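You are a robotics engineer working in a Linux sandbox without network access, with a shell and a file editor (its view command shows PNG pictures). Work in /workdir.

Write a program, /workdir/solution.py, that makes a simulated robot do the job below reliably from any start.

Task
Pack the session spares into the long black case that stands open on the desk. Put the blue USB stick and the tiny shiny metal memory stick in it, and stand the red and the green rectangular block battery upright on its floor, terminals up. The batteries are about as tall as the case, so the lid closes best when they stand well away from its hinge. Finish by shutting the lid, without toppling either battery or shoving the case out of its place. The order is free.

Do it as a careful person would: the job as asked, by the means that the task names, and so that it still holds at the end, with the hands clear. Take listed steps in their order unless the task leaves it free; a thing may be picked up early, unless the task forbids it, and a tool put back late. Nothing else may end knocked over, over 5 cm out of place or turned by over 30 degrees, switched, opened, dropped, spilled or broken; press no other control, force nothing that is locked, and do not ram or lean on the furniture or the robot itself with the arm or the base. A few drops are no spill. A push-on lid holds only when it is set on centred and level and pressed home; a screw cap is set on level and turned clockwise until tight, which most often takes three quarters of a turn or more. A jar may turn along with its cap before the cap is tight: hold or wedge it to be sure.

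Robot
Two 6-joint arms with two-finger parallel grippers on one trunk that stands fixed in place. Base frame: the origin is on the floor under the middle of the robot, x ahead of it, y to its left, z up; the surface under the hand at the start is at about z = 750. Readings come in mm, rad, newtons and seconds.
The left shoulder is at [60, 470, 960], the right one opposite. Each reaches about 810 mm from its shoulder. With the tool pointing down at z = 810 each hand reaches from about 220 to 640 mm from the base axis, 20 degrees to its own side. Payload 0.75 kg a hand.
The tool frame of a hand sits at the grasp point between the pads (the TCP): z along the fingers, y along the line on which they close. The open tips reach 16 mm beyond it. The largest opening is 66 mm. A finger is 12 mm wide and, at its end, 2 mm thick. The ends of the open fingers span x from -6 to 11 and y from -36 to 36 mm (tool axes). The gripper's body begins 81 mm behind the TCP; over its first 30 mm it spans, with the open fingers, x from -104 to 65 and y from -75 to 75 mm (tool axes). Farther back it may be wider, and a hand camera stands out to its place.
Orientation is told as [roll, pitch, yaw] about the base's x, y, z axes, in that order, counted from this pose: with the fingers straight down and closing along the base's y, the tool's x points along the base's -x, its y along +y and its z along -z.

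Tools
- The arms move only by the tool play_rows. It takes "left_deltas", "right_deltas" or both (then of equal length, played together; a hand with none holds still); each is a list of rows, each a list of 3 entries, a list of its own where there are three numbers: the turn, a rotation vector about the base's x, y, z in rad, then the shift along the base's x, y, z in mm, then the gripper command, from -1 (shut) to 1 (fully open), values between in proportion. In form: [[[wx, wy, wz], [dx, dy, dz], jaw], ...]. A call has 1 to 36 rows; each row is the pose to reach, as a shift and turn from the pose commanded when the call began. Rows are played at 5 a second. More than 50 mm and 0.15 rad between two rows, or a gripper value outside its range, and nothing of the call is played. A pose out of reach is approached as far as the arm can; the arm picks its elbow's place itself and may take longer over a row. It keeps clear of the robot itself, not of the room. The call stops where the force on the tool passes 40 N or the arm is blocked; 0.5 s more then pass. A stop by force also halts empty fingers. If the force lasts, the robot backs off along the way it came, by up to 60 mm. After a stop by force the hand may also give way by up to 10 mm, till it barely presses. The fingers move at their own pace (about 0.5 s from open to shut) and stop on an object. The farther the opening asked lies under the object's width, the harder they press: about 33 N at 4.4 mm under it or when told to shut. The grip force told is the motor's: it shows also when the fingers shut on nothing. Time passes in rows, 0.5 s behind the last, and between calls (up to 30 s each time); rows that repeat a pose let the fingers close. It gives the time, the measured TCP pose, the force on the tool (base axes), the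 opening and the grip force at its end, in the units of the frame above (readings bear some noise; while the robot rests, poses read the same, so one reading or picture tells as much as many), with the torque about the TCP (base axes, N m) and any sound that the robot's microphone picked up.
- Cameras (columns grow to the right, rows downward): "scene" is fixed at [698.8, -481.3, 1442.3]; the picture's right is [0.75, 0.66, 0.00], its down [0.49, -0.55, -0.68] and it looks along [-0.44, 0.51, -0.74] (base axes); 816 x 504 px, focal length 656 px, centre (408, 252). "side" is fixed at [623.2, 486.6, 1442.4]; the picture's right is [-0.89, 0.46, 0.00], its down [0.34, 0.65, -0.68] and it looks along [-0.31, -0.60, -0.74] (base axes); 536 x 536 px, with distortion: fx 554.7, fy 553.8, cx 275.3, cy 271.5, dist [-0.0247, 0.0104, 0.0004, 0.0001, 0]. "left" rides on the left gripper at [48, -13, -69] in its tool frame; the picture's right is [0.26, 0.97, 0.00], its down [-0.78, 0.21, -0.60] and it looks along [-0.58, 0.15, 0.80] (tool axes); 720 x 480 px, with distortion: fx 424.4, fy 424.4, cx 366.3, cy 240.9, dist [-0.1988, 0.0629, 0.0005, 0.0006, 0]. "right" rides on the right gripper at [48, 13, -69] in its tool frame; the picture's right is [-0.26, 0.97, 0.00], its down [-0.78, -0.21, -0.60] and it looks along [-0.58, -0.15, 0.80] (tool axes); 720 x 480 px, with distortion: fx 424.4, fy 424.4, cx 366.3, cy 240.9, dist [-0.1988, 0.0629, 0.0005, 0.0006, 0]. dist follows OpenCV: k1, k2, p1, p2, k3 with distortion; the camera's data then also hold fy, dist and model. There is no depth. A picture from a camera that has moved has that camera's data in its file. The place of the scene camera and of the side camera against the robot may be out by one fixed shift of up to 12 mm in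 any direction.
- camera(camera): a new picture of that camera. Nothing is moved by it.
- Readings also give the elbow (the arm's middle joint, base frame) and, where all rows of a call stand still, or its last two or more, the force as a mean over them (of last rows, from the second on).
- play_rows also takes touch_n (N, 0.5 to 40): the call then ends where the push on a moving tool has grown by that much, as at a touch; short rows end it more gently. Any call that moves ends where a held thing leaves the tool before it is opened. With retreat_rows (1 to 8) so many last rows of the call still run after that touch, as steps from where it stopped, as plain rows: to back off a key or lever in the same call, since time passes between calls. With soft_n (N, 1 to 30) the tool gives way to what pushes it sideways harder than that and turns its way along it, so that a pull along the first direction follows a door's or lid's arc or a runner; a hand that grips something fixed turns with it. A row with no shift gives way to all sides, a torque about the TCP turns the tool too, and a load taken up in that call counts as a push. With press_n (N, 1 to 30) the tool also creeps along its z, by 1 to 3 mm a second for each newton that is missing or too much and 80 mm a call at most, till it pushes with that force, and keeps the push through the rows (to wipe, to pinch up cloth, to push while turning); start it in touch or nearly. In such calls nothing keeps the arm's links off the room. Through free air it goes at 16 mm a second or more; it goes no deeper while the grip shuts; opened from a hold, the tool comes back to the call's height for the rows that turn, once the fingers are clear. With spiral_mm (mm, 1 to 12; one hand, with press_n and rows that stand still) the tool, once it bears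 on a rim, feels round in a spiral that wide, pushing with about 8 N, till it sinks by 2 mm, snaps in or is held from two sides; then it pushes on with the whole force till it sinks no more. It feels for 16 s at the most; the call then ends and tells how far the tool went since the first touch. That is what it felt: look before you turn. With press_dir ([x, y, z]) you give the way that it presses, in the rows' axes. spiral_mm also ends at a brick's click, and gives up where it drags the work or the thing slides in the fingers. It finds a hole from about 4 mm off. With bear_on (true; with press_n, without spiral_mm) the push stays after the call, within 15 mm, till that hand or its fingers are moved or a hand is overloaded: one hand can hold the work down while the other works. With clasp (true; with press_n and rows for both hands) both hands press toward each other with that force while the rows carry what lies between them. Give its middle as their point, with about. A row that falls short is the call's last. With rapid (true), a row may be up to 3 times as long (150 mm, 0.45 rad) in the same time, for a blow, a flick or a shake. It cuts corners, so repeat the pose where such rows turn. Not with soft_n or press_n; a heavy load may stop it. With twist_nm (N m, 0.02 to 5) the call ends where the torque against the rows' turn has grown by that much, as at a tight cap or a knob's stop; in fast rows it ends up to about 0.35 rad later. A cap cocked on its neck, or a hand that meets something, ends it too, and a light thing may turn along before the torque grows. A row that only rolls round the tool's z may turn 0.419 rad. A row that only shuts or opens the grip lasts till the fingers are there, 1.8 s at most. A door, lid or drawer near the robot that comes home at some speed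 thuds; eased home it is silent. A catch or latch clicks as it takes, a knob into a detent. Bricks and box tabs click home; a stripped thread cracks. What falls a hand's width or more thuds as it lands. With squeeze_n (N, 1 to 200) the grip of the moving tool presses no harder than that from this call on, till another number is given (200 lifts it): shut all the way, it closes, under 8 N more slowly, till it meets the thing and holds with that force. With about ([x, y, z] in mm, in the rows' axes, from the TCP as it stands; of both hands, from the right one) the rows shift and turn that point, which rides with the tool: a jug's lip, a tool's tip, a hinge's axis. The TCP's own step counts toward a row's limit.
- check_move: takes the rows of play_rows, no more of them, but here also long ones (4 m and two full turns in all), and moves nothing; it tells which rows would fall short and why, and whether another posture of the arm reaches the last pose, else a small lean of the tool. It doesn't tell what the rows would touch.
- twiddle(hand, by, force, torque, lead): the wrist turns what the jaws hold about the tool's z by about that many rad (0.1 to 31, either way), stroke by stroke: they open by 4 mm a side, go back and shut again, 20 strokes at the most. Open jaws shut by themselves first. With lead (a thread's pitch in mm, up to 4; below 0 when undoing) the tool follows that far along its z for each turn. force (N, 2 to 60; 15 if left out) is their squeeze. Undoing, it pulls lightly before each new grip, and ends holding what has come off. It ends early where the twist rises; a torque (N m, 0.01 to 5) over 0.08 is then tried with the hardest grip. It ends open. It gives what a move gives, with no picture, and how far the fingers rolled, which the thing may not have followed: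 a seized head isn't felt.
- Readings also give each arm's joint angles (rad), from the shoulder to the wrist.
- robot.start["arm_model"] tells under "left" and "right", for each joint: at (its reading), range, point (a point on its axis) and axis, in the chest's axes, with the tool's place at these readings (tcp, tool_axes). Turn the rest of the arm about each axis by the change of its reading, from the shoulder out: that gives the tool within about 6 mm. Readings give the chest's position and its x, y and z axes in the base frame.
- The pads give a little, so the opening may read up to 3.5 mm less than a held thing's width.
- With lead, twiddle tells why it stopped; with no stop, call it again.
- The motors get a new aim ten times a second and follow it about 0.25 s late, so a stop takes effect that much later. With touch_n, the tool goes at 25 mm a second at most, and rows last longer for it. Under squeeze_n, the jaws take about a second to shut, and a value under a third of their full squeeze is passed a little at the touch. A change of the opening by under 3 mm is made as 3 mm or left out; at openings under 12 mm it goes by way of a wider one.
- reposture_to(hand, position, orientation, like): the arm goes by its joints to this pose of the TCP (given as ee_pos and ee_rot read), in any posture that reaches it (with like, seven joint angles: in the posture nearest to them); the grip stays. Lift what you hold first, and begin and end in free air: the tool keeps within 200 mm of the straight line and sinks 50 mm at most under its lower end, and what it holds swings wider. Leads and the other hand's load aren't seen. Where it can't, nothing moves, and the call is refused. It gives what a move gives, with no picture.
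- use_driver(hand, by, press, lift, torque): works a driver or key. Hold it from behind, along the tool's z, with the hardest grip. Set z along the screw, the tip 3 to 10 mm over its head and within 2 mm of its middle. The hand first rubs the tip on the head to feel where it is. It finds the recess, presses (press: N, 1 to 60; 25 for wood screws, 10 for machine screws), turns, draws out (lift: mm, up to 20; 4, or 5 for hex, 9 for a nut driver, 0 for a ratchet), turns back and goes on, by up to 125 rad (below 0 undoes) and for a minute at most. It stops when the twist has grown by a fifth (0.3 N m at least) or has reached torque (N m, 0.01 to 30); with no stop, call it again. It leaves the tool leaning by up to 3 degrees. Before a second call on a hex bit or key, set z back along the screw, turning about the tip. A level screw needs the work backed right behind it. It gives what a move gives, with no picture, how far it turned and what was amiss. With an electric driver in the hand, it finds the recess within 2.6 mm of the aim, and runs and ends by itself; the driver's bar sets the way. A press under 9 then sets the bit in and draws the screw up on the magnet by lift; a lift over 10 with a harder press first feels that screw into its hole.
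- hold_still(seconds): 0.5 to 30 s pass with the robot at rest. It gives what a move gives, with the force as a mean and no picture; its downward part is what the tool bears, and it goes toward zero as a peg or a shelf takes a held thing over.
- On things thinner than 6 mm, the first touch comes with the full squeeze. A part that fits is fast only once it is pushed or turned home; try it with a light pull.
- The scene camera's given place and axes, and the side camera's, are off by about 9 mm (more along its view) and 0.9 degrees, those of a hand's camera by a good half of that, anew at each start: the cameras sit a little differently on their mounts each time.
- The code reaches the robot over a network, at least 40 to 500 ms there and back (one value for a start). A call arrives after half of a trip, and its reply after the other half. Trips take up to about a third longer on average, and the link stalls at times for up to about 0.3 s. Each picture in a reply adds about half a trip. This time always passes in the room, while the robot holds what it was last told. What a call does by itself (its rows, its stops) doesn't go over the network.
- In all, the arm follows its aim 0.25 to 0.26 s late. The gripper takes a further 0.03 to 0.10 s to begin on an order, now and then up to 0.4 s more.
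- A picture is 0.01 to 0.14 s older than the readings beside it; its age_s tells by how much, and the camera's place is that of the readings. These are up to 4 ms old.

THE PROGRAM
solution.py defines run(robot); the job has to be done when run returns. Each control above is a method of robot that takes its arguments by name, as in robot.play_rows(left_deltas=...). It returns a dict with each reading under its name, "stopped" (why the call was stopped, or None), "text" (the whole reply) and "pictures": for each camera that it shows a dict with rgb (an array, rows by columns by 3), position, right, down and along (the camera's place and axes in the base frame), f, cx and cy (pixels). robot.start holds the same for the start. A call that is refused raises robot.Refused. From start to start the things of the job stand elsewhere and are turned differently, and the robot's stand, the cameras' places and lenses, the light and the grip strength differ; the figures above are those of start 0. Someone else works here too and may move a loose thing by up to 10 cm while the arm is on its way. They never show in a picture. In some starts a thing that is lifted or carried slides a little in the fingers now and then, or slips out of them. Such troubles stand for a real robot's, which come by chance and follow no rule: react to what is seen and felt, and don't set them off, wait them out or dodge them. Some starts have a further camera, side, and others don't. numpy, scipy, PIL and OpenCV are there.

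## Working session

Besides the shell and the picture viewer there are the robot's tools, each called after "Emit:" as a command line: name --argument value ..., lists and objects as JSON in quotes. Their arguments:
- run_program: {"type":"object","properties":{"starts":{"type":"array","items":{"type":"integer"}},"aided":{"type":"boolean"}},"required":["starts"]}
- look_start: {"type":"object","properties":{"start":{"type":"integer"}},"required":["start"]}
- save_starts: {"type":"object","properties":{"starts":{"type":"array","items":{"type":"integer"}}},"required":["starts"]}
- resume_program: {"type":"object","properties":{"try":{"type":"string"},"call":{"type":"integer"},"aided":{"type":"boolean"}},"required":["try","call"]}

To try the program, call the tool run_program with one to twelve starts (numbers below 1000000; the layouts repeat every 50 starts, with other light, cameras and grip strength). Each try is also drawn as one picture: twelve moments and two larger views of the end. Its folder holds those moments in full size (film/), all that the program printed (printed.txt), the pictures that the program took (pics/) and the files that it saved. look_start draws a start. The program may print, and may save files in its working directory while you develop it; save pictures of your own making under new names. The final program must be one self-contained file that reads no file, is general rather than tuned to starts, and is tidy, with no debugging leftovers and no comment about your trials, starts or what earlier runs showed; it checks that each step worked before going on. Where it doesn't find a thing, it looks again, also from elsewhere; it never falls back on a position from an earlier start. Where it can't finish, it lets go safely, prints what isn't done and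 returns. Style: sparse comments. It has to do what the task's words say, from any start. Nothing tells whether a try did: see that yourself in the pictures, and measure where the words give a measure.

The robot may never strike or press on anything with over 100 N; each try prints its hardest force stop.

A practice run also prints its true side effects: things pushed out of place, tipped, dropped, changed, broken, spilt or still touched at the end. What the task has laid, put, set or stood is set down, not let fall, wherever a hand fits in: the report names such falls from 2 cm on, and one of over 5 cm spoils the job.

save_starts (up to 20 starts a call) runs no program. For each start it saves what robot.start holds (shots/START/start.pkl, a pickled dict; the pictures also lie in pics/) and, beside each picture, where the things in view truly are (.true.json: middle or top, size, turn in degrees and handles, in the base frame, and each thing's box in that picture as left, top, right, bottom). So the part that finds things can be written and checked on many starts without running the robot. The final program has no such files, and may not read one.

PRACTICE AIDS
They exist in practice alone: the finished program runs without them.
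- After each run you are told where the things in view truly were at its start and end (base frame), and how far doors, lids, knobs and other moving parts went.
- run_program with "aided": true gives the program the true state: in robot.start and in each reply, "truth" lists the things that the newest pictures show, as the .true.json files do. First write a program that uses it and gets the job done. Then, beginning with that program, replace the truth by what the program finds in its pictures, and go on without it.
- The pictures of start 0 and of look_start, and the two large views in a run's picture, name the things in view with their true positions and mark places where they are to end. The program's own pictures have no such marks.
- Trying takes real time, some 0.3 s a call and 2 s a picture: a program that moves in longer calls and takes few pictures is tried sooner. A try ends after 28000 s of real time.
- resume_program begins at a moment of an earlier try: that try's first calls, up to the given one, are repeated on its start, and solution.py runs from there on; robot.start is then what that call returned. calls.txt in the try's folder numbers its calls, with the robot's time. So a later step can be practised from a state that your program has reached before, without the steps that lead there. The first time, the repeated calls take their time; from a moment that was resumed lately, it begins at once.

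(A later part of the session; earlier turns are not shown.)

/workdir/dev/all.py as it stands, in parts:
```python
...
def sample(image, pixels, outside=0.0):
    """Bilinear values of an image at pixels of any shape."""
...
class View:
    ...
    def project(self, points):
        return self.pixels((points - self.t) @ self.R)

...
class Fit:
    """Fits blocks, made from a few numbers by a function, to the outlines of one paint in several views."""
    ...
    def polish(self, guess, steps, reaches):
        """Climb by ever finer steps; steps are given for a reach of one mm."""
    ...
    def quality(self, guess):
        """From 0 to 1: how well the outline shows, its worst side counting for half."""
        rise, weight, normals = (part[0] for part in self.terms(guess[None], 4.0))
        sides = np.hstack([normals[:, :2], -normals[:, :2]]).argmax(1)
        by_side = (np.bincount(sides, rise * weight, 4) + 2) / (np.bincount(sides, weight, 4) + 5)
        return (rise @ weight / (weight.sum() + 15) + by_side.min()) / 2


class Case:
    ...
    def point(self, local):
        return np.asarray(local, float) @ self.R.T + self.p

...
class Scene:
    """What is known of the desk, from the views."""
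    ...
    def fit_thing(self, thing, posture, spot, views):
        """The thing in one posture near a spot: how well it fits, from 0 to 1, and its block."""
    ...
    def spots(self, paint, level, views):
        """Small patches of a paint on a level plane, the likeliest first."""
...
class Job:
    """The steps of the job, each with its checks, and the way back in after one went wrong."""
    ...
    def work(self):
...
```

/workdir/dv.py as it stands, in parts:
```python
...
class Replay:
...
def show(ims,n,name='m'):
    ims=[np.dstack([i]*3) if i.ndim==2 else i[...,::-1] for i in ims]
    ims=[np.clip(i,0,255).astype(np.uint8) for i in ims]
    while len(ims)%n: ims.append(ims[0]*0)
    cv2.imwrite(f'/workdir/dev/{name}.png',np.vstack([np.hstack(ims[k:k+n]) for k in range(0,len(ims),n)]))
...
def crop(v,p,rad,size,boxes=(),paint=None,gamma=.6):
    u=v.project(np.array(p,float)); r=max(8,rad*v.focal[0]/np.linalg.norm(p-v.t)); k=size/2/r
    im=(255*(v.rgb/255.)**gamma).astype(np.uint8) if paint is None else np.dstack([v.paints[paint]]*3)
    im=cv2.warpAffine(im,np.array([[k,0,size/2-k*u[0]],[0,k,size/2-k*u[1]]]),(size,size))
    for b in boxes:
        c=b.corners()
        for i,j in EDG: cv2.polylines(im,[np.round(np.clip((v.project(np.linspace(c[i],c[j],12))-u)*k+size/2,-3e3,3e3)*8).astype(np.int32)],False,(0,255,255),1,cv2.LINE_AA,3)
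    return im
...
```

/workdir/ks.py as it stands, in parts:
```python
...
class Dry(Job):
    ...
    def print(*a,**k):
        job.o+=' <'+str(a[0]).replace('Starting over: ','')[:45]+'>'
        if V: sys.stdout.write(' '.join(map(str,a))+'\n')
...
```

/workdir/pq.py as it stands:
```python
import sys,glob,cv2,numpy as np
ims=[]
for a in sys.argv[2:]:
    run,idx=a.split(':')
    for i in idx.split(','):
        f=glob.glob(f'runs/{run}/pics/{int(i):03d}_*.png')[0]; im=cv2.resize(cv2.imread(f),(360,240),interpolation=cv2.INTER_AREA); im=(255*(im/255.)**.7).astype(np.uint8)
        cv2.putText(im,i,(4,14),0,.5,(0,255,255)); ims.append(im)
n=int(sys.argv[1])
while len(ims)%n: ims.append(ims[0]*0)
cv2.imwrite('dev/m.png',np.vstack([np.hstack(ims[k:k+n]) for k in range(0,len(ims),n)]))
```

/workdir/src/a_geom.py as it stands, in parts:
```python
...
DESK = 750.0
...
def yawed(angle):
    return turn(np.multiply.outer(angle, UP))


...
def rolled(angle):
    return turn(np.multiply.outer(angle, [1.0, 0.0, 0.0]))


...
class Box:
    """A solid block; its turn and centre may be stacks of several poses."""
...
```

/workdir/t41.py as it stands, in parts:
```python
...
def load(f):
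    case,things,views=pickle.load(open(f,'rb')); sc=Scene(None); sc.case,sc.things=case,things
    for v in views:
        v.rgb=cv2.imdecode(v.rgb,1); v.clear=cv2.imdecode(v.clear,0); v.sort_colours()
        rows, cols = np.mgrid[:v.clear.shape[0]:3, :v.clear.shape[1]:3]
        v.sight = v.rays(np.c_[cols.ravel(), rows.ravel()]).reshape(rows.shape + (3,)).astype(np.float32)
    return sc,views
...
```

```bash
cd /workdir && cat src/f_job.py
```

```text
MOST_TRIES, MOST_TROUBLES = 12, 14
AWKWARD = 3.5


class Job:
    """The steps of the job, each with its checks, and the way back in after one went wrong."""

    def __init__(self, robot):
        self.rig = Rig(robot)
        self.scene = Scene(self.rig)
        self.arms = list(self.rig.arms.values())
        self.grasp = self.lid_holder = None
        self.shut = False

    def carries(self, arm):
        return bool(self.grasp) and self.grasp.arm is arm

    def go(self, arm, goal):
        if self.carries(arm):
            slid = self.grasp.load.moved(np.eye(3), SLIDE * UP)
            space, gap, step = Space(self.scene, arm, self.grasp.thing, slid), self.rig.gap(arm), 20
        else:
            space, gap, step = Space(self.scene, arm), max(arm.opening, self.rig.gap(arm)), 28
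        self.rig.move({arm: space.route(self.rig.joints(arm), goal, gap)}, step)

    def park(self, arm):
        """Move a hand out of the way; with a load, it waits low over the desk."""
        goal = self.rig.rest(arm)
        if self.carries(arm):
            landing = set_down(self.scene, self.grasp, *desk_spots(self.scene, arm, self.grasp.posture))
            goal = landing[1][0] if landing else goal
        if np.abs(self.rig.joints(arm) - goal).max() > 0.15:
            self.go(arm, goal)

    def look(self, *names):
        views = [self.rig.look(name) for name in names]
        for view in views:
            self.scene.mask_robot(view)
            self.scene.mask_case(view)
        return views

    def look_at(self, points, side=UP):
        views = []
        for point in points:
            found = vantage(self.scene, point, side)
            if found:
                arm, q = found
                self.park(self.rig.other(arm))
                self.go(arm, q)
                if arm.opening < WIDEST:
                    self.rig.grip(arm, WIDEST, 1)
                views += self.look(arm.name)
        return views

    def explore(self):
        """Find the case, the things and the clutter anew; what isn't seen well is looked for from nearer by."""
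        scene, views = self.scene, self.rig.survey()
        scene.caution = 1.0
        for view in views:
            scene.mask_robot(view)
        if scene.lid_handled and scene.lid_down(views):
            scene.case = scene.case.opened(0)
            raise Trouble("the lid has fallen shut")
        scene.find_case(views)
        for view in views:
            scene.mask_case(view)
        loose = [thing for thing in scene.things if not thing.packed]
        for thing in loose:
            thing.box = scene.search(thing, views)
        scene.map_clutter(views)
        for spots in ([[-10, 45], [-10, -45]], [[110, 70], [110, -70], [-55, 130], [-55, -130]],
                      [[0, 330], [170, 330], [0, -330], [170, -330]]):
            missing = [thing for thing in loose if not thing.box and thing.tries < MOST_TRIES]
            if missing:
                views += self.look_at(scene.case.point(np.insert(spots, 2, FLOOR + 5, 1)))
            for thing in missing:
                thing.box = scene.search(thing, views)
        for thing in loose:
            if thing.box and (thing.toppled() or scene.case.holds(thing.box.centre)):
                views += self.look_at([thing.box.centre])
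                thing.box = scene.search(thing, views)
            thing.doubtful = thing.tumbled = thing.tumbled or bool(thing.box) and thing.toppled()
        lead = sum((2 * thing.standing - 1) * scene.case.local(thing.box.centre)[1] for thing in loose if thing.box)
        scene.battery_side = scene.battery_side or (1 if lead >= 0 else -1)

    def find_terminals(self, thing):
        """Look at the ends of a battery, and turn its block so that its z points to the terminals."""
        ends = []
        for thing.box in (thing.box, thing.box.flipped()):
            axis, score = thing.box.R[:, 2], 1
            for view in self.look_at([thing.box.centre + 22 * axis] if axis[2] > -0.5 else [], unit(axis + 0.4 * UP)):
                quality, box = self.scene.refit(thing, [view])
                thing.box = box if quality > SURE else thing.box
                score = roughness(view, thing.box)
            ends.append((score, thing.box))
        say("ends", [end[0] for end in ends])
        thing.box = max(ends, key=lambda end: end[0])[1]
        # the ends of one that lies are seen at a slant, so it is checked again once it stands
        thing.doubtful = abs(axis[2]) < 0.5

    def check_case(self):
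        if self.scene.case_moved(self.look(*self.rig.fixed)):
            self.scene.tolerance *= 1.5
            raise Trouble("the case is not where it was")

    def confirm(self, thing, arm, within):
        """A thing's block as the hand's camera sees it; a faint sight only tells that it is still there."""
        quality, box = self.scene.refit(thing, self.look(arm.name))
        shift = np.linalg.norm(box.centre - thing.box.centre) if box else np.inf
        say("confirm", thing.name, quality, shift)
        if quality > SURE and shift < within:
            return box
        if quality <= SURE and (shift < min(30 * quality, 7) or thing.tries > 2):
            return thing.box
        raise Trouble(f"{thing.name} is not where it was")

    def plan(self, thing, arm, target, lid_angle=None):
        """The cheapest grasp by which an arm brings a thing to a target, as (cost, grasp); None if there is none."""
        best = None
        for grasp in islice(grasps(self.scene, arm, thing, lid_angle), 40):
            if best and grasp.cost + 1 > best[0]:
                break
            landing = set_down(self.scene, grasp, *target)
            if landing and (not best or grasp.cost + landing[0] < best[0]):
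                best = grasp.cost + landing[0], grasp
        return best

    def choose(self, thing):
        """A grasp, its target, and whether the lid must be held out of the way. The desk serves as a halfway stop."""
        scene = self.scene
        postures = [None] + thing.postures
        for posture, scene.caution in [*product(postures, (1.0, 0.4)), *product(postures, [0.0])]:
            options = []
            for arm in self.arms:
                target = berths(scene, thing) if posture is None else desk_spots(scene, arm, posture)
                plan = self.plan(thing, arm, target)
                options += [(*plan, target, False)] if plan else []
                if (not plan or plan[1].cost > 2.5) and not scene.case.holds(thing.box.centre):
                    plan = self.plan(thing, arm, target, LID_LOW)
                    options += [(plan[0] + 2, plan[1], target, True)] if plan else []
            say("choose", thing.name, posture is None, scene.caution, [(o[0], o[1].cost, o[1].arm.name, o[3]) for o in options])
            if options:
                return min(options, key=lambda option: option[0])[1:]
        thing.tries += 5
        raise Trouble(f"{thing.name} is out of reach")

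    def swing_lid(self, arm, angle, let_go):
        rig, scene = self.rig, self.scene
        self.park(rig.other(arm))
        start, end = (a + LID_PLAY * (a == LID_LOW) for a in (scene.case.angle, angle))
        sweep = lid_sweep(scene, arm, start, end)
        if not sweep:
            raise Trouble("the lid is out of reach")
        path = sweep[1]
        if not self.lid_holder:
            arm.opening = ASTRIDE
            self.go(arm, path[0])
            rig.settle(arm, path[0], 1.5)
            self.check_case()
            rig.move({arm: path[1:4]}, 10)
        self.lid_holder, scene.lid_handled = arm, True
        rig.move({arm: path[4:-3]}, 8)
        scene.case = scene.case.opened(angle)
        if let_go:
            rig.move({arm: path[-3:]}, 5)
            self.lid_holder = None

    def drag_out(self, thing):
        """Draw a stick that can't be pinched well where it lies to the open desk; tells whether that was tried."""
        rig, scene = self.rig, self.scene
        ways = list(product(self.arms, (None, LID_LOW)))
        if any(grasp.cost < AWKWARD for arm, lid in ways for grasp in islice(grasps(scene, arm, thing, lid), 1)):
            return False
        for scene.caution in (1.0, 0.4):
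            options = [(way[0] + 2 * bool(lid), arm, lid) for arm, lid in ways if (way := drag(scene, arm, thing, lid))]
            say("drag", [(o[0], o[1].name, o[2]) for o in options])
            if options:
                break
        else:
            return False
        _, arm, lower = min(options, key=lambda option: option[0])
        thing.drags += 1
        if lower:
            self.swing_lid(rig.other(arm), LID_LOW, False)
        arm.opening = ASTRIDE
        for within in (15, 4):
            if not (found := drag(scene, arm, thing, None)):
                raise Trouble(f"{thing.name} is out of reach")
            path = found[1]
            self.go(arm, path[0])
            thing.box = self.confirm(thing, arm, within)
        rig.grip(arm, 1, 2)
        rig.move({arm: path[1:3]}, 8)
        rig.settle(arm, path[2])
        p = arm.chain(path[3:-2])[1]
        say("above", rig.pose(arm)[1] - p[0], rig.reading[arm.name + "_contact_force"], rig.pose(arm)[0][:, 2])
        rig.move({arm: np.vstack([[path[3]] * 8, path[4:-2]])}, 8, True, press_n=4, press_dir=[0, 0, -1])
        say("dragged", rig.pose(arm)[1] - p[-1], rig.reading[arm.name + "_contact_force"])
        rig.move({arm: path[-2:]}, 8)
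        thing.box = thing.box.moved(np.eye(3), p[-1] - p[0])
        return True

    def pick(self, grasp, target):
        rig, arm, thing = self.rig, grasp.arm, grasp.thing
        arm.opening = max(grasp.opening, 45)
        self.go(arm, grasp.path[0])
        thing.box = self.confirm(thing, arm, 15)
        for self.scene.caution in (self.scene.caution, 0.3 * self.scene.caution):
            if plan := self.plan(thing, arm, target):
                break
        else:
            raise Trouble(f"{thing.name} is out of reach")
        grasp = plan[1]
        arm.opening = grasp.opening
        self.go(arm, grasp.path[0])
        rig.move({arm: grasp.path[1:3]}, 10)
        self.confirm(thing, arm, 4)
        R, p = arm.chain(grasp.path[-1])[:2]
        above = arm.solve(R, p + (0 if thing.standing else 6) * UP)
        rig.move({arm: np.vstack([grasp.path[3:-1], above])}, 8)
        rig.settle(arm, above, 1.5)
        for depth in () if thing.standing else (0, 1, 2, 3, 5, 7, 9):
            rig.move({arm: arm.solve(R, p - depth * UP)}, 5, True)
            if rig.push(arm) > 8 or depth > 2 and rig.pose(arm)[1][2] < p[2] + 2:
                break
        say("at grasp", rig.pose(arm)[1] - arm.chain(grasp.path[-1])[1], grasp.cost, grasp.opening)
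        rig.grip(arm, 0, 5)
        say("gap", rig.gap(arm), grasp.width)
        if not -4.5 < rig.gap(arm) - grasp.width < 0.25 * grasp.width:
            raise Trouble(f"{thing.name} was missed")
        # a thing that is wider in the fingers than it should be has jammed askew
        askew = turn(-grasp.slant * ramp(rig.gap(arm) - grasp.width, -1, 3) * R[2])
        grasp.load = Box(grasp.load.centre + (p - rig.pose(arm)[1]) @ R * [1, 0, 1], thing.size, askew @ grasp.load.R)
        grasp.width = max(grasp.width, rig.gap(arm))
        self.grasp, thing.box = grasp, None
        rig.move({arm: grasp.path[::-1]}, 10)

    def put(self, target):
        rig, scene, grasp = self.rig, self.scene, self.grasp
        arm, thing = grasp.arm, grasp.thing
        self.park(rig.other(arm))
        for scene.caution in (scene.caution, 0.6 * scene.caution):
            if landing := set_down(scene, grasp, *target):
                break
        else:
            raise Trouble(f"there is no room for {thing.name}")
        path = landing[1]
        R, p = arm.chain(path[-1])[:2]
        box = thing.settled(grasp.load.moved(R, p), target[0][0, 2])
        self.go(arm, path[0])
        rig.settle(arm, path[0], 1.5)
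        if scene.case.holds(box.centre):
            self.check_case()
        rig.move({arm: np.vstack([path[1:-1], arm.solve(R, p - UP)])}, 8, True)
        # the joints may stick short of the floor, and a thing that has slid in the fingers touches down early
        if 2.5 < rig.pose(arm)[1][2] - p[2] < 10:
            rig.move({arm: arm.solve(R, p - 6 * UP)}, 8, True)
        short = rig.pose(arm)[1][2] - p[2]
        say("down", rig.pose(arm)[1] - p, rig.reading[arm.name + "_contact_force"], landing[0], rig.gap(arm))
        if rig.gap(arm) < EMPTY:
            raise Trouble(f"{thing.name} has slipped out")
        if short > SLIDE + 8:
            raise Trouble(f"{thing.name} came down on something")
        if short > 10:
            rig.move({arm: arm.solve(R, p + (short - 4) * UP)}, 8, True)
        rig.grip(arm, grasp.width + LOOSE, 4)
        self.grasp, thing.box, thing.packed = None, box, scene.case.holds(box.centre)
        scene.lid_handled &= not thing.packed
        say("put", scene.case.local(box.centre))
        rig.move({arm: path[-2::-1]}, 10)
        self.park(arm)

    def pack(self, thing):
        if thing.doubtful:
            self.find_terminals(thing)
        for arm in self.arms:
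            self.park(arm)
        on_desk = not self.scene.case.holds(thing.box.centre)
        if on_desk and not thing.standing and thing.drags < 3 and self.drag_out(thing):
            self.back_off()
            self.explore()
            return
        grasp, target, lower = self.choose(thing)
        helper = self.rig.other(grasp.arm)
        if lower:
            self.swing_lid(helper, LID_LOW, False)
        self.pick(grasp, target)
        if lower:
            self.swing_lid(helper, LID_OPEN, True)
        self.put(target)
        self.scene.caution = 1.0

    def inspect(self):
        """Check that the packed batteries stand with their terminals up, and note just where they do."""
        scene = self.scene
        for thing in [thing for thing in scene.things if thing.packed and thing.standing]:
            views = []
            for lean in (0, 0.7, -0.7):
                views += self.look_at([thing.box.centre + 10 * UP], unit(UP + [-0.2, lean, 0]))
                quality, box = scene.refit(thing, views) if views else (0, None)
                say("inspect", thing.name, quality, box and scene.case.local(box.centre), box and np.degrees(np.arctan2(box.R[1, 0], box.R[0, 0])))
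                box = box if quality > 2 * SURE else thing.box
                if scene.terminals(thing, box, views) > SURE:
                    thing.box = box
                    break
            else:
                thing.packed, thing.tumbled = False, True
                raise Trouble(f"{thing.name} does not stand where it was put")

    def shut_lid(self):
        """Lower the lid, feel with a light touch that it is down, and see that it has not stayed up."""
        rig, scene = self.rig, self.scene
        for arm in self.arms:
            self.park(arm)
        sweeps = {arm: lid_sweep(scene, arm, scene.case.angle, LID_LOW + LID_PLAY) for arm in self.arms}
        arm = min(sweeps, key=lambda arm: sweeps[arm][0] if sweeps[arm] else np.inf)
        self.swing_lid(arm, LID_LOW, True)
        scene.case = scene.case.opened(0)
        R, p = rig.pose(arm)
        tip = lowest(R, tips(ASTRIDE))
        spot = np.r_[p[:2], RIM + 3 - tip] + scene.case.R @ [0, -55 * arm.side, 0]
        rig.move({arm: arm.solve(R, np.array([[*p[:2], spot[2] + 22], spot + 22 * UP, spot]))}, 8, True)
        ajar = rig.pose(arm)[1][2] + tip - (RIM + 6)
        say("ajar", ajar, rig.reading[arm.name + "_contact_force"])
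        rig.move({arm: arm.solve(R, spot + 35 * UP)}, 10)
        self.park(arm)
        if not scene.lid_down(self.look(*HANDS, *rig.fixed)):
            scene.case = scene.case.opened(LID_OPEN)
            raise Trouble("the lid has stayed up")
        self.shut = ajar < 8

    def back_off(self):
        """Take the hands out from wherever a step broke off, leave the lid open and set down what is held."""
        rig = self.rig
        if self.grasp and rig.gap(self.grasp.arm) < EMPTY:
            self.grasp = None
        for arm in self.arms:
            if arm.opening == 0 and not self.carries(arm):
                rig.grip(arm, min(rig.gap(arm) + 12, WIDEST), 2)
            R, p = rig.pose(arm)
            hemmed_in = Space(self.scene, arm).room(rig.joints(arm), rig.gap(arm)) < 15
            if arm is not self.lid_holder and (self.carries(arm) or hemmed_in):
                path = straight(arm, R, p, -50 * R[:, 2])[::-1]
                rig.move({arm: path[np.isfinite(path).all(1)]}, 10)
        if self.lid_holder:
            self.swing_lid(self.lid_holder, LID_OPEN, True)
        if self.grasp:
            self.put(desk_spots(self.scene, self.grasp.arm, self.grasp.posture))
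        for arm in self.arms:
            self.park(arm)
            arm.opening = WIDEST

    def pack_all(self):
        """Sticks go in first, then the batteries; of each pair the one that is nearer to a shoulder."""
        def turn_of_thing(thing):
            return thing.standing, min(np.linalg.norm(thing.box.centre - arm.shoulder) for arm in self.arms)

        while waiting := [thing for thing in self.scene.things if not thing.packed and thing.tries < MOST_TRIES]:
            if not any(thing.box for thing in waiting):
                waiting[0].tries += 6
                raise Trouble(f"{waiting[0].name} was not found")
            thing = min((thing for thing in waiting if thing.box), key=turn_of_thing)
            thing.tries += 1
            self.pack(thing)
            self.inspect()

    def work(self):
        for troubles in range(MOST_TROUBLES + 1):
            try:
                if troubles and self.scene.case:
                    self.back_off()
                if troubles < MOST_TROUBLES and not (self.scene.case and self.scene.case.angle == 0):
                    self.explore()
                    self.inspect()
                    self.pack_all()
                    self.shut_lid()
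                break
            except (Trouble, ValueError) as trouble:
                print(f"Starting over: {trouble}")
                say("TROUBLE", trouble)
        for thing in self.scene.things:
            if not thing.packed:
                print(f"Not done: {thing.name} has not been set down in the case.")
        if not self.shut:
            print("Not done: the lid is not shut.")


def run(robot):
    Job(robot).work()
```

```bash
cd /workdir && cat dv.py ks.py devwrap.py mk.sh fin.sh chk.py; PYTHONPATH=/workdir python pq.py 4 049_start504:41,45,48,52,56,57,58,71
```

```text
import glob,pickle,time,json,sys,os
src=''.join(open(f).read() for f in sorted(glob.glob('/workdir/src/[a-y]_*.py')))
open('/workdir/dev/all.py','w').write(src)
exec(compile(src,'/workdir/dev/all.py','exec'))
np.set_printoptions(precision=2,suppress=True,linewidth=200)
def load_log(run):
    L=[]
    with open(f'/workdir/runs/{run}/log2.pkl','rb') as f:
        while 1:
            try: n,kw,r=pickle.load(f)
            except EOFError: break
            if r.get('pictures'): r['pictures']={c:dict(p,rgb=cv2.imdecode(p['rgb'],1)) for c,p in r['pictures'].items()}
            L.append((n,kw,r))
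    return L
class End(BaseException): pass
class Replay:
    class Refused(Exception): pass
    def __init__(s,run,stop=None): s.L=load_log(run); s.start=s.L[0][2]; s.n=0; s.stop=stop
    def __getattr__(s,name):
        if name.startswith('_'): raise AttributeError(name)
        def call(**kw):
            s.n+=1
            if s.n>=len(s.L) or s.n==s.stop or s.L[s.n][0]!=name or kw.get('camera')!=s.L[s.n][1].get('camera'): raise End(s.n)
            return s.L[s.n][2]
        return call
def truth_of(layout):
    T={}
    for f in glob.glob(f'/workdir/shots/{layout%50}/pics/*.true.json'):
        for t in json.load(open(f))['things']: T[(t['name'],tuple(t.get('centre',t.get('top'))))]=t
    return list(T.values())
RUNS=sorted(r.split('/')[-2] for r in glob.glob('/workdir/runs/00[89]_*/log2.pkl'))
def surveyed(run):
    f=f'/workdir/dev/rig_{run}.pkl'
    if os.path.exists(f): return pickle.load(open(f,'rb'))
    rig=Rig(Replay(run)); rig.survey(); rig.robot=None; pickle.dump(rig,open(f,'wb')); return rig
def show(ims,n,name='m'):
    ims=[np.dstack([i]*3) if i.ndim==2 else i[...,::-1] for i in ims]
    ims=[np.clip(i,0,255).astype(np.uint8) for i in ims]
    while len(ims)%n: ims.append(ims[0]*0)
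    cv2.imwrite(f'/workdir/dev/{name}.png',np.vstack([np.hstack(ims[k:k+n]) for k in range(0,len(ims),n)]))
def tbox(t,shrink=0): return np.array(t['centre'])+(CUBE*(np.array(t['size'])/2-shrink))@yawed(np.radians(t['yaw'])).T
def named(layout):
    T={}
    bats=[]
    for t in truth_of(layout):
        if t['name']=='block battery': bats.append(t)
        else: T[t['name']]=t
    T['bats']=bats
    return T
_s=surveyed
def surveyed(run):
    rig=_s(run)
    for v in rig.calibration.views: v.sort_colours()
    return rig
EDG=[(i,j) for i in range(8) for j in range(i) if np.abs(CUBE[i]-CUBE[j]).sum()==2]
def draw(v,boxes,im=None,col=(0,255,255),k=1):
    im=(v.rgb if im is None else im).copy()
    for b in boxes:
        c=b.corners()
        for i,j in EDG: cv2.polylines(im,[np.round((v.project(np.linspace(c[i],c[j],12))+.5)*k*8-4).astype(np.int32)],False,col,1,cv2.LINE_AA,3)
    return im
def crop(v,p,rad,size,boxes=(),paint=None,gamma=.6):
    u=v.project(np.array(p,float)); r=max(8,rad*v.focal[0]/np.linalg.norm(p-v.t)); k=size/2/r
    im=(255*(v.rgb/255.)**gamma).astype(np.uint8) if paint is None else np.dstack([v.paints[paint]]*3)
    im=cv2.warpAffine(im,np.array([[k,0,size/2-k*u[0]],[0,k,size/2-k*u[1]]]),(size,size))
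    for b in boxes:
        c=b.corners()
        for i,j in EDG: cv2.polylines(im,[np.round(np.clip((v.project(np.linspace(c[i],c[j],12))-u)*k+size/2,-3e3,3e3)*8).astype(np.int32)],False,(0,255,255),1,cv2.LINE_AA,3)
    return im
def true_scene(l):
    global _RIG
    if '_RIG' not in globals(): _RIG=_s('009_start1')
    T=named(l); sc=Scene(_RIG); c=T['microphone case']['centre']; sc.case=Case([c[0],c[1],0,LID_OPEN])
    for th,t in zip(sc.things,T['bats']+[T['usb stick'],T['memory stick']]): th.box=Box(t['centre'],th.size,yawed(np.radians(t['yaw'])))
    F=np.zeros((30,100,173),bool); x,y=np.meshgrid(np.arange(100)*6+183,np.arange(173)*6-517,indexing='ij')
    F[:19]|=np.hypot(x-c[0]-235,y-c[1]-185)<26; F[:2]|=x>c[0]+196
    sc.clutter=CELL*(ndimage.distance_transform_edt(~F)-.5); return sc
def say(*a): print(*a)
def replayed(run,stop):
    """run the run's own solution offline up to a call; returns its namespace and job"""
    s=open(f'/workdir/runs/{run}/solution.py').read().split('import pickle,traceback')[0]
    G={'say':lambda *a:None,'__name__':'sol'}; exec(compile(s,f'/workdir/runs/{run}/solution.py','exec'),G)
    job=G['Job'](Replay(run,stop))
    try: job.work()
    except End as e: print('ended at',e)
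    return G,job
def revive(x):
    if isinstance(x,tuple) and len(x)==2 and isinstance(x[0],str):
        o=object.__new__({'V':View}.get(x[0]) or globals()[x[0]]); o.__dict__.update(revive(x[1]))
        if x[0]=='V': o.sort_colours()
        return o
    if isinstance(x,list): return [revive(y) for y in x]
    if isinstance(x,dict): return {k:revive(y) for k,y in x.items()}
    return x
def dataset(kind,pat='*'):
    for f in sorted(glob.glob(f'/workdir/dev/ds/{pat}.pkl')):
        for d in pickle.load(open(f,'rb')):
            if d['kind']==kind: yield f.split('/')[-1][:-4].replace('_start','s')[1:],revive(d)
def true_local(d,name,near):
    c=[t for t in d['truth'] if t['name']=='microphone case']
    if not c: return None
    c=c[0]; T=[dict(t,local=(np.array(t['centre'])-np.r_[c['centre'][:2],0])@yawed(np.radians(c['yaw']+90))) for t in d['truth'] if t['name']==name]
    return min(T,key=lambda t:np.linalg.norm(t['local']-near)) if T else None
"""kinematic dry run of the job on truth layouts: ks.py mode layouts"""
exec(open('dv.py').read())
import copy,traceback
np.set_printoptions(precision=0,suppress=True,linewidth=200,sign=' ')
mode=sys.argv[1]; V=len(sys.argv)>3
def say(*a):
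    if V: print('   ',*a)
class FakeRig(Rig):
    def __init__(s,real):
        s.arms=real.arms; s.fixed=[]; s.q={a.name:s.rest(a) for a in s.arms.values()}; s.g={n:66 for n in HANDS}; s.reading={n+'_contact_force':0 for n in HANDS}; s.rows=0; s.job=None
        for a in s.arms.values(): a.opening=66
    def joints(s,arm): return s.q[arm.name]
    def gap(s,arm): return s.g[arm.name]
    def push(s,arm): return 9
    def move(s,paths,step=25,touching=False,**k):
        for a,p in paths.items():
            p=np.atleast_2d(p); assert np.isfinite(p).all(),'nan path'
            s.rows+=len(resample(a,np.vstack([s.q[a.name],p]),step,.11))+3; s.q[a.name]=p[-1]
            if a.opening: s.g[a.name]=a.opening
    def settle(s,*a): pass
    def grip(s,arm,o,rows=3): arm.opening=o; s.g[arm.name]=o or s.width
class Dry(Job):
    def __init__(s,sc):
        s.rig=sc.rig=FakeRig(sc.rig); s.scene=sc; s.arms=list(s.rig.arms.values()); s.grasp=s.lid_holder=None; s.shut=False; s.o=''
    def look(s,*n): return []
    def explore(s):
        s.rig.move({a:s.rig.rest(a) for a in s.arms})
    def check_case(s): pass
    def confirm(s,th,*a): return th.box
    def find_terminals(s,th):
        for box in (th.box,th.box.flipped()):
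            if not vantage(s.scene,box.centre+box.R[:,2]*box.half[2],unit(box.R[:,2]+.4*UP)): s.o+='(blind)'
        th.doubtful=False
    def inspect(s):
        for t in s.scene.things:
            if t.packed and t.standing: s.look_at([t.box.centre+10*UP],unit(UP+[-.2,0,0]))
        s.rig.clicked=True
    def pick(s,g,t):
        s.rig.width=g.width; _p=s.plan
        def plan(*a):
            r=_p(*a)
            if r: s.rig.width=r[1].width
            return r
        s.plan=plan
        try: Job.pick(s,g,t)
        finally: del s.plan
        g=s.grasp; R,p=g.arm.chain(g.path[-1])[:2]
        s.o+='|%s%s%s%s%.1f t%2.0f h%2.0f'%(g.thing.name[4],g.arm.name[0],'L' if s.lid_holder else ' ','!' if s.scene.caution<1 else ' ',g.cost,np.degrees(np.arccos(-R[2,2])),(p+R@[4,0,16])[2]-750)
    def choose(s,th):
        r=Job.choose(s,th); l=set_down(s.scene,r[0],*r[1]); s.o+=' [%.1f]'%(r[0].cost+(l[0] if l else 99)); return r
    def put(s,t):
        th=s.grasp.thing; Job.put(s,t); s.o+=' %3.0f,%3.0f%s'%(*s.scene.case.local(th.box.centre)[:2],'~' if th.toppled() else '')
def free_spot(sc,th,rng,near,rad):
    for _ in range(999):
        a=rng.uniform(0,6.3); c=near+rad*np.sqrt(rng.uniform(.1,1))*np.array([np.cos(a),np.sin(a),0]); b=Box(c,th.size,th.box.R)
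        P=np.float32(b.surface(5).T); loc=sc.case.local(c)
        if -66<loc[0]<180 and min(x.distance(P).min() for x in [sc.case.body()]+[t.box for t in sc.things if t is not th])>15 and sc.clutter_distance(P).min()>15: return b
a=sys.argv[2]
for l in (range(*map(int,a.split(':'))) if ':' in a else map(int,a.split(','))):
    sc=true_scene(l); t0=time.time(); rng=np.random.default_rng(l); o=''
    if mode=='moved':
        for th in sc.things: th.box=free_spot(sc,th,rng,th.box.centre,100)
    if mode in('lying','lyingin','stickin'):
        for th,c in zip(sc.things[2:],([0,-55,759.5],[6,-10,757.5])): th.box=Box(sc.case.point(c),th.size,yawed(np.pi/2)); th.packed=True
        for th in sc.things[:1]:
            R=yawed(rng.uniform(0,6.3))@th.postures[1]; c=th.box.centre*[1,1,0]+[0,0,759]
            if mode=='lyingin': c=sc.case.point([rng.uniform(-15,15),rng.uniform(40,70),764])
            th.box=Box(c,th.size,R)
    if mode!='plain': o=' '.join('%.0f,%.0f'%tuple(sc.case.local(t.box.centre)[:2]) for t in sc.things if not t.packed)
    sc.battery_side=1; job=Dry(sc)
    def print(*a,**k):
        job.o+=' <'+str(a[0]).replace('Starting over: ','')[:45]+'>'
        if V: sys.stdout.write(' '.join(map(str,a))+'\n')
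    if V: say=lambda *a:sys.stdout.write('   '+' '.join(map(str,a))+'\n')
    try: job.work()
    except Exception: job.o+=traceback.format_exc()
    sys.stdout.write('%2d %s %s %.0fs %.0fs\n'%(l,o,job.o,job.rig.rows/5,time.time()-t0)); sys.stdout.flush()


import pickle,traceback,time as _time
np.set_printoptions(precision=1,suppress=True,linewidth=200)
OUT=open('out.txt','w')
def _f(x):
    if isinstance(x,(tuple,list)): return '('+' '.join(map(_f,x))+')'
    return '%.2f'%x if isinstance(x,(float,np.floating)) else str(x)
def say(*a): print('%3d %3.0fs'%(LOGGED.n,LOGGED.t),*map(_f,a),file=OUT,flush=True)
def _pack(r):
    r=dict(r)
    if r.get('pictures'): r['pictures']={c:dict(p,rgb=cv2.imencode('.png',np.asarray(p['rgb'],np.uint8))[1]) for c,p in r['pictures'].items()}
    return r
class Logged:
    def __init__(s,robot):
        s._r=robot; s.start=robot.start; s.Refused=robot.Refused; s._f=open('log2.pkl','wb'); s.n=0; s.t=0; s.truth=robot.start.get('truth'); s.known={}
        pickle.dump(('start',{},_pack(robot.start)),s._f)
    def __getattr__(s,name):
        def call(**kw):
            r=getattr(s._r,name)(**kw); s.n+=1; s.t=r.get('t',s.t); s.truth=r.get('truth',s.truth)
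            pickle.dump((name,kw,_pack(r)),s._f); s._f.flush()
            if r.get('stopped') or r.get('heard'): say('  !!',r.get('stopped'),r.get('heard'))
            if r.get('truth') and name!='camera': s.report(r)
            return r
        return call
    def report(s,r):
        job=globals().get('JOB')
        if not job or not job.scene.case: return
        for t in s.truth:
            if t['name']=='microphone case': s.case=np.r_[t['centre'][:2],0],yawed(np.radians(t['yaw']+90))
        if not hasattr(s,'case'): return
        g=job.grasp; keep=job.rig.reading; job.rig.reading=r
        est=job.scene.case.local(g.load.moved(*job.rig.pose(g.arm)).centre) if g else None
        job.rig.reading=keep
        for t in s.truth:
            if t['name'] in('block battery','usb stick','memory stick'):
                c=(np.array(t['centre'])-s.case[0])@s.case[1]; key=(t['name'],*t['centre'],t['yaw'],t['tilt'])
                if key not in s.known:
                    s.known[key]=1; say('     T',t['name'][:5],c,t['yaw'],t['tilt'],'true-est',c-est if g else '')
            if t['name']=='microphone case' or 'lid' in t['name']:
                key=(t['name'],t['now']) if 'now' in t else (*t['centre'],t['yaw'])
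                if key not in s.known: s.known[key]=1; say('     T',key)
_init=Job.__init__
def _ini(self,robot):
    global JOB
    _init(self,robot); JOB=self
Job.__init__=_ini
_run=run
def run(robot):
    global LOGGED
    LOGGED=Logged(robot)
    try: _run(LOGGED)
    except Exception: say(traceback.format_exc()); print('CRASH')
cd /workdir; cat src/[a-y]_*.py devwrap.py > solution.py; python -c "import ast;ast.parse(open('solution.py').read())"
cd /workdir; cat src/[a-y]_*.py | grep -v '^ *say(' > solution.py; python -c "import ast;ast.parse(open('solution.py').read())"
"""chk.py run-prefix: last inspection picture and the case crop just before the lid is shut"""
import sys,glob,json,cv2,numpy as np
ims=[]
for d in sorted(sum((glob.glob(f'runs/{a}*') for a in sys.argv[1:]),[])):
    P=sorted(glob.glob(d+'/pics/*.png')); H=[p for p in P if 'left' in p or 'right' in p][:-2]
    n=len({p.split('_')[-1] for p in P})-2; F=[p for p in P if 'scene' in p or 'side' in p][:-n][-n:]
    g=lambda im:(255*(im/255.)**.5).astype(np.uint8)
    a=g(cv2.resize(cv2.imread(H[-1]),(300,200),interpolation=cv2.INTER_AREA))
    f=F[-1]; j=json.load(open(f[:-3]+'json')); im=cv2.imread(f)
    c=json.load(open(H[-1][:-3]+'json')); t=np.array(c['position']); al=np.array(c['along']); p=t+al*(790-t[2])/al[2]; p[1]-=60
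    v=p-j['position']; u=np.array([v@j['right'],v@j['down']])/(v@j['along'])*j['f']+[j['cx'],j['cy']]
    k=200/(330*j['f']/np.linalg.norm(v))
    b=g(cv2.warpAffine(im,np.array([[k,0,100-k*u[0]],[0,k,100-k*u[1]]]),(200,200),flags=cv2.INTER_CUBIC))
    im=np.hstack([a,b]); cv2.putText(im,d.split('start')[1],(4,16),0,.6,(0,255,255),2); ims.append(im)
while len(ims)%3: ims.append(ims[0]*0)
cv2.imwrite('dev/m.png',np.vstack([np.hstack(ims[k:k+3]) for k in range(0,len(ims),3)]))Traceback (most recent call last):
  File "/workdir/pq.py", line 1, in <module>
    import sys,glob,cv2,numpy as np
ModuleNotFoundError: No module named 'cv2'
```

```bash
cd /workdir && echo $PYTHONPATH; python pq.py 4 049_start504:41,45,48,52,56,57,58,71; cat ed.py; head -70 runs/049_start504/out.txt | cut -c1-200
```

```text
def sub(f,*pairs):
    import glob
    f=glob.glob('/workdir/src/'+f+'_*.py')[0]; s=open(f).read()
    for a,b in pairs:
        assert s.count(a)>=1,(f,a)
        s=s.replace(a,b)
    open(f,'w').write(s)
 17  17s case [378.5  -5.3  -1.  115. ] 18.33
 17  17s find the red battery ((0.86 [387.5 161.2 774. ]) (0.35 [379.8 157.  763. ]))
 17  17s find the green battery ((0.86 [472.5 128.  774. ]) (0.20 [612.5 267.8 759. ]))
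 17  17s find the USB stick ((0.91 [ 405.2 -167.2  754.5]) (0.91 [ 405.  -167.2  754.5]))
 17  17s find the memory stick ((0.87 [ 452.2 -230.8  752.5]) (0.87 [ 452.  -230.5  752.5]))
 17  17s choose the USB stick True 1.00 ((1.81 1.07 right False))
 18  48s      T usb s [  24. -160.  754.] 173.00 0 true-est 
 18  48s      T memor [  78. -223.  752.] -5.00 0 true-est 
 18  48s      T block [  6. 167. 774.] -138.00 0 true-est 
 18  48s      T block [ 92. 136. 774.] 62.00 0 true-est 
 18  48s      T (microphone case lid 115.00)
 18  48s      T (380.00 0.00 776.00 -90.00)
 19  48s confirm the USB stick 0.91 0.75
 22  51s confirm the USB stick 0.89 0.00
 27  58s at grasp [-0.1  0.6 -0.8] 0.80 34.00
 28  60s      T usb s [  24. -162.  755.] 175.00 2 true-est 
 28  60s gap 17.40 18.00
 29  63s   !! stopped in row 9 (right hand): the held thing left the tool; the commanded pose is now the measured one None
 29  63s      T usb s [  20. -156.  759.] -161.00 90 true-est [ -3.9   8.3 -42.9]
 29  63s TROUBLE stopped in row 9 (right hand): the held thing left the tool; the commanded pose is now the measured one
 48  89s watch 0.00 13510
 48  89s case [377.8  -6.1  -1.  115. ] 15.54
 48  89s find the red battery ((0.85 [387.  161.2 774. ]) (0.34 [379.  156.2 763. ]))
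 48  89s find the green battery ((0.80 [472.8 127.2 774. ]) (0.27 [467.2 119.2 763. ]))
 48  89s find the USB stick ((0.25 [600.8 256.5 754.5]) (0.25 [601.  256.5 754.5]))
 48  89s find the memory stick ((0.90 [ 451.8 -230.5  752.5]) (0.89 [ 452.  -230.8  752.5]))
 52 105s find the USB stick ((0.27 [606.8 304.8 754.5]) (0.26 [600.5 255.8 754.5]))
 64 147s find the USB stick ((0.25 [601.2 255.5 754.5]) (0.25 [601.5 255.  754.5]))
 74 166s find the USB stick ((0.27 [600.5 254.8 754.5]) (0.26 [606.8 303.2 754.5]))
 75 171s choose the memory stick True 1.00 ((1.18 0.17 right False))
 77 174s confirm the memory stick 0.93 1.25
 80 178s confirm the memory stick 0.94 0.00
 82 181s at grasp [-0.9  0.6  0.7] 0.02 28.00
 83 183s      T memor [  79. -222.  752.] -7.00 0 true-est 
 83 183s gap 11.10 12.00
 84 186s      T memor [  86. -225.  813.] -6.00 1 true-est [0.5 0.8 0.2]
 85 194s      T memor [ -2. -48. 841.] -180.00 0 true-est [-0.8  0.5  0.6]
 86 195s      T memor [ -2. -51. 835.] -180.00 0 true-est [-1.6 -0.3 -0.2]
 88 195s watch 0.00 12523
 89 199s      T memor [ -1. -50. 757.] 180.00 1 true-est [-1.4  1.   0. ]
 89 199s down [ 0.7 -1.  -0.4] (0.50 1.30 4.90) 1.01 11.10
 90 201s      T memor [ -1. -50. 757.] 180.00 0 true-est [-1.8  0.3 -0.1]
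 90 201s      T (380.00 -2.00 776.00 -90.00)
 90 201s put [ -0.2 -50.  757.5]
 92 209s choose the red battery True 1.00 ((1.25 0.37 left False))
 94 213s confirm the red battery 0.76 1.25
 97 216s confirm the red battery 0.74 0.79
 98 219s at grasp [-0.5 -0.5  0.5] 0.22 34.00
 99 221s      T block [  6. 170. 774.] -139.00 0 true-est 
 99 221s gap 16.60 18.00
100 224s      T block [  1. 166. 838.] -139.00 0 true-est [-0.9  2.9  1.5]
101 227s      T block [-14.  33. 862.] -180.00 1 true-est [-0.8  2.1  1.7]
102 228s      T block [-16.  32. 859.] 180.00 0 true-est [-0.9  2.7  1.2]
104 228s watch 0.00 13494
105 232s      T block [-16.  31. 780.] 180.00 0 true-est [-1.6  1.6  1.4]
105 232s down [-0.2 -0.5 -0.3] (1.80 -4.70 5.50) 0.93 16.60
106 234s      T block [-16.  31. 779.] 180.00 0 true-est [-1.8  1.8  0.1]
106 234s put [-14.2  29.9 779. ]
111 249s terminals (0.35)
111 249s inspect the red battery 0.54 [ -9.2  31.  779. ] 92.86
111 249s terminals (0.99)
112 255s choose the green battery True 1.00 ((6.54 3.37 left False) (4.68 0.58 left True))
118 270s watch 0.00 13529
120 280s      T (microphone case lid 32.60)
121 284s      T (microphone case lid 7.80)
122 287s      T (microphone case lid 7.30)
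123 287s confirm the green battery 0.52 0.75
124 291s      T (microphone case lid 6.80)
125 293s      T (microphone case lid 6.70)
126 293s confirm the green battery 0.61 0.00
```

View /workdir/dev/m.png

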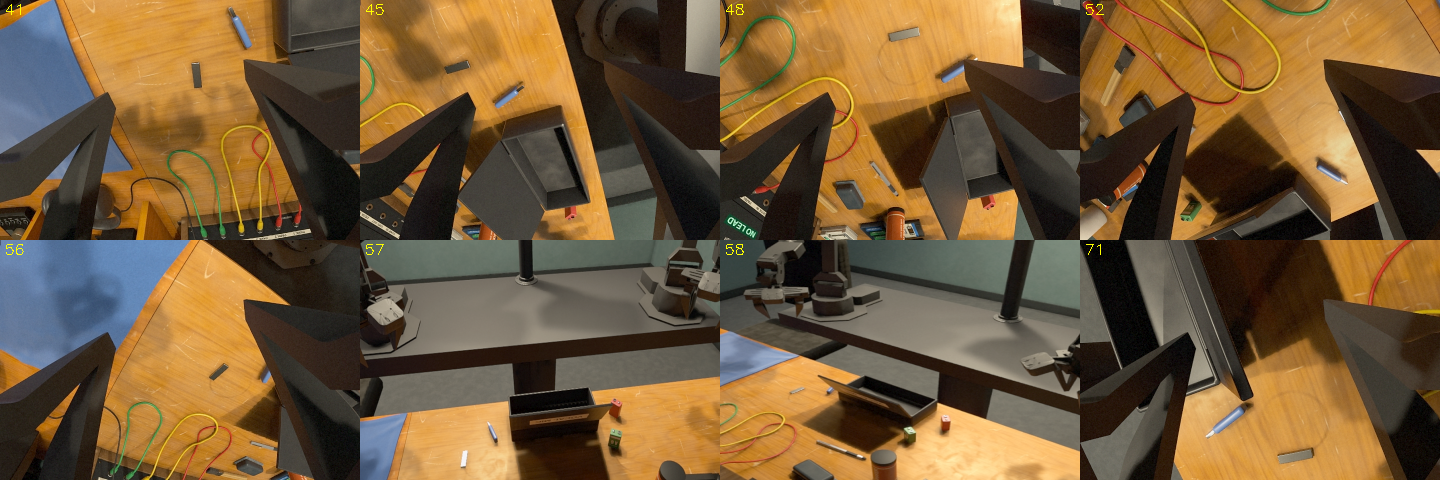

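```bash
cd /workdir && cat > t50.py <<'E'
exec(open('dv.py').read())
job=Job(Replay('049_start504',49))
import builtins
_say=say
def say(*a): pass
V=[]
_m=Scene.map_clutter
def mc(s,views): V[:]=views; _m(s,views)
Scene.map_clutter=mc
try: job.work()
except End as e: print('end',e)
sc=job.scene; sc.rig.robot=None
pickle.dump((sc,V),open('dev/edge504.pkl','wb'))
th=sc.things[2]
for lv in (5.85,9,12): print(lv,sc.spots('blue',DESK+lv,V)[:6])
E
python t50.py
```

```text
Starting over: stopped in row 9 (right hand): the held thing left the tool; the commanded pose is now the measured one
end 49
5.85 [[605. 317.]
 [595. 247.]
 [598. 268.]
 [699. 231.]
 [741. 269.]
 [740. 234.]]
9 [[ 593.  245.]
 [ 602.  315.]
 [ 696.  228.]
 [ 737.  270.]
 [ 390. -163.]
 [ 736.  229.]]
12 [[ 592.  247.]
 [ 600.  311.]
 [ 412. -156.]
 [ 693.  227.]
 [ 389. -164.]
 [ 732.  223.]]
```

```bash
cd /workdir && cat > t51.py <<'E'
exec(open('dv.py').read())
sc,V=pickle.load(open('dev/edge504.pkl','rb'))
p=sc.case.point([20,-156,759]); print(p)
th=sc.things[2]
b=Box(p,th.size,yawed(np.radians(-161-1))@rolled(np.pi/2))
ims=[];ims2=[]
for v in V:
    u=v.project(p)
    if 0<u[0]<v.rgb.shape[1] and 0<u[1]<v.rgb.shape[0] and sample(v.clear,u[None])[0]:
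        ims.append(crop(v,p,50,200,[b])); ims2.append(crop(v,p,50,200,paint='blue'))
print(len(ims))
show(ims[:7]+ims2[:7],min(7,len(ims)))
for post,shown in((np.eye(3),[44,16.5,2]),(rolled(np.pi/2),[44,16.5,2]),(rolled(np.pi/2),[44,16,7]),(np.eye(3),[44,16,7])):
    th.shown=shown
    q,bx=sc.fit_thing(th,post,p[:2],V); print(shown,q,bx.centre,np.degrees(np.arctan2(bx.R[1,0],bx.R[0,0])))
E
python t51.py
```

```text
[ 394.99 -162.43  759.  ]
9
[44, 16.5, 2] 0.16359937117051185 [ 403.99 -159.18  754.5 ] 21.067605512172943
[44, 16.5, 2] 0.5626646879901912 [ 401.24 -158.93  759.  ] 17.486619292605294
[44, 16, 7] 0.3927762502293855 [ 398.99 -161.43  759.  ] 17.486619292605294
[44, 16, 7] 0.1793146467360456 [ 403.74 -161.43  754.5 ] 20.351408268259416
```

View /workdir/dev/m.png

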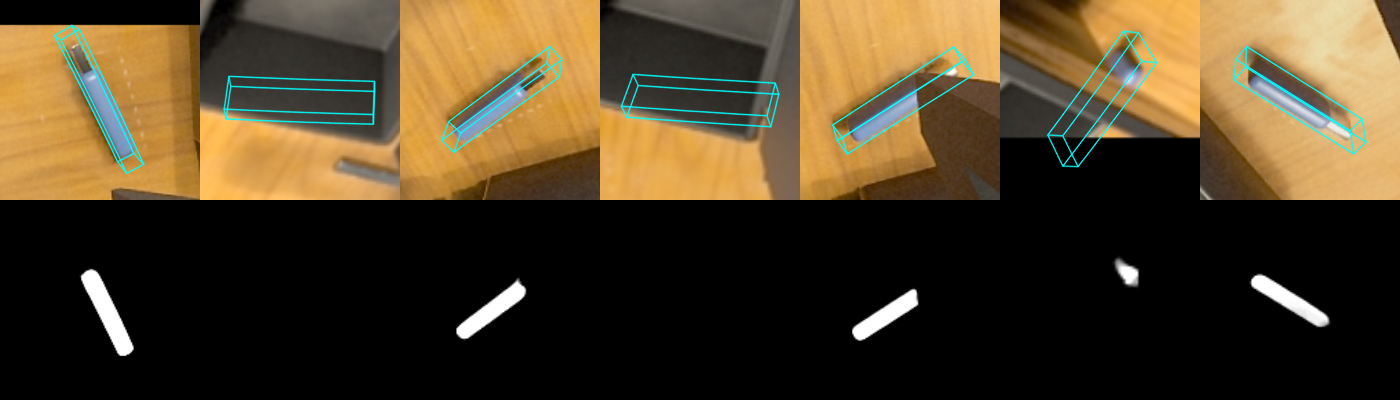

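```bash
cd /workdir && cat > t52.py <<'E'
exec(open('dv.py').read())
sc,V=pickle.load(open('dev/edge504.pkl','rb'))
p=sc.case.point([20,-156,759]); print(p)
for lv in (12,14,16,18): print(lv,sc.spots('blue',DESK+lv,V)[:5].tolist())
for level in (11,13,15,17):
  for w,h in ((8.5,2),(8,5),(7,7),(7.5,3)):
    fit=Fit(lambda g:[Box(np.insert(g[:,:2],2,DESK+level,1),[44,w,h],yawed(g[:,2]))],V,'blue')
    g=fit.polish(np.array([400,-160,0.3]),[1,1,.05],[3,1.5,.75,.5])
    print(level,w,h,g,round(fit.quality(g),2))
E
python t52.py
```

```text
[ 394.99 -162.43  759.  ]
12 [[592.0, 247.0], [600.0, 311.0], [412.0, -156.0], [693.0, 227.0], [389.0, -164.0]]
14 [[591.0, 248.0], [599.0, 308.0], [413.0, -156.0], [729.0, 220.0], [391.0, -164.0]]
16 [[591.0, 250.0], [396.0, -163.0], [726.0, 220.0], [691.0, 226.0], [727.0, 271.0]]
18 [[398.0, -163.0], [723.0, 221.0], [590.0, 251.0], [691.0, 226.0], [724.0, 271.0]]
11 8.5 2 [ 401.   -159.25    0.34] 0.77
11 8 5 [ 400.75 -160.      0.34] 0.71
11 7 7 [ 400.25 -160.      0.34] 0.71
11 7.5 3 [ 401.25 -159.25    0.34] 0.75
13 8.5 2 [ 400.75 -160.      0.34] 0.83
13 8 5 [ 400.5  -160.25    0.34] 0.8
13 7 7 [ 401.5  -160.      0.34] 0.65
13 7.5 3 [ 400.25 -160.5     0.34] 0.86
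15 8.5 2 [ 403.   -160.      0.34] 0.62
15 8 5 [ 399.   -161.25    0.31] 0.66
15 7 7 [ 398.5  -161.5     0.31] 0.6
15 7.5 3 [ 403.   -160.      0.31] 0.62
17 8.5 2 [ 400.  -161.5    0.3] 0.78
17 8 5 [ 400.   -161.5     0.33] 0.72
17 7 7 [ 399.75 -161.5     0.33] 0.68
17 7.5 3 [ 400.  -161.5    0.3] 0.77
```

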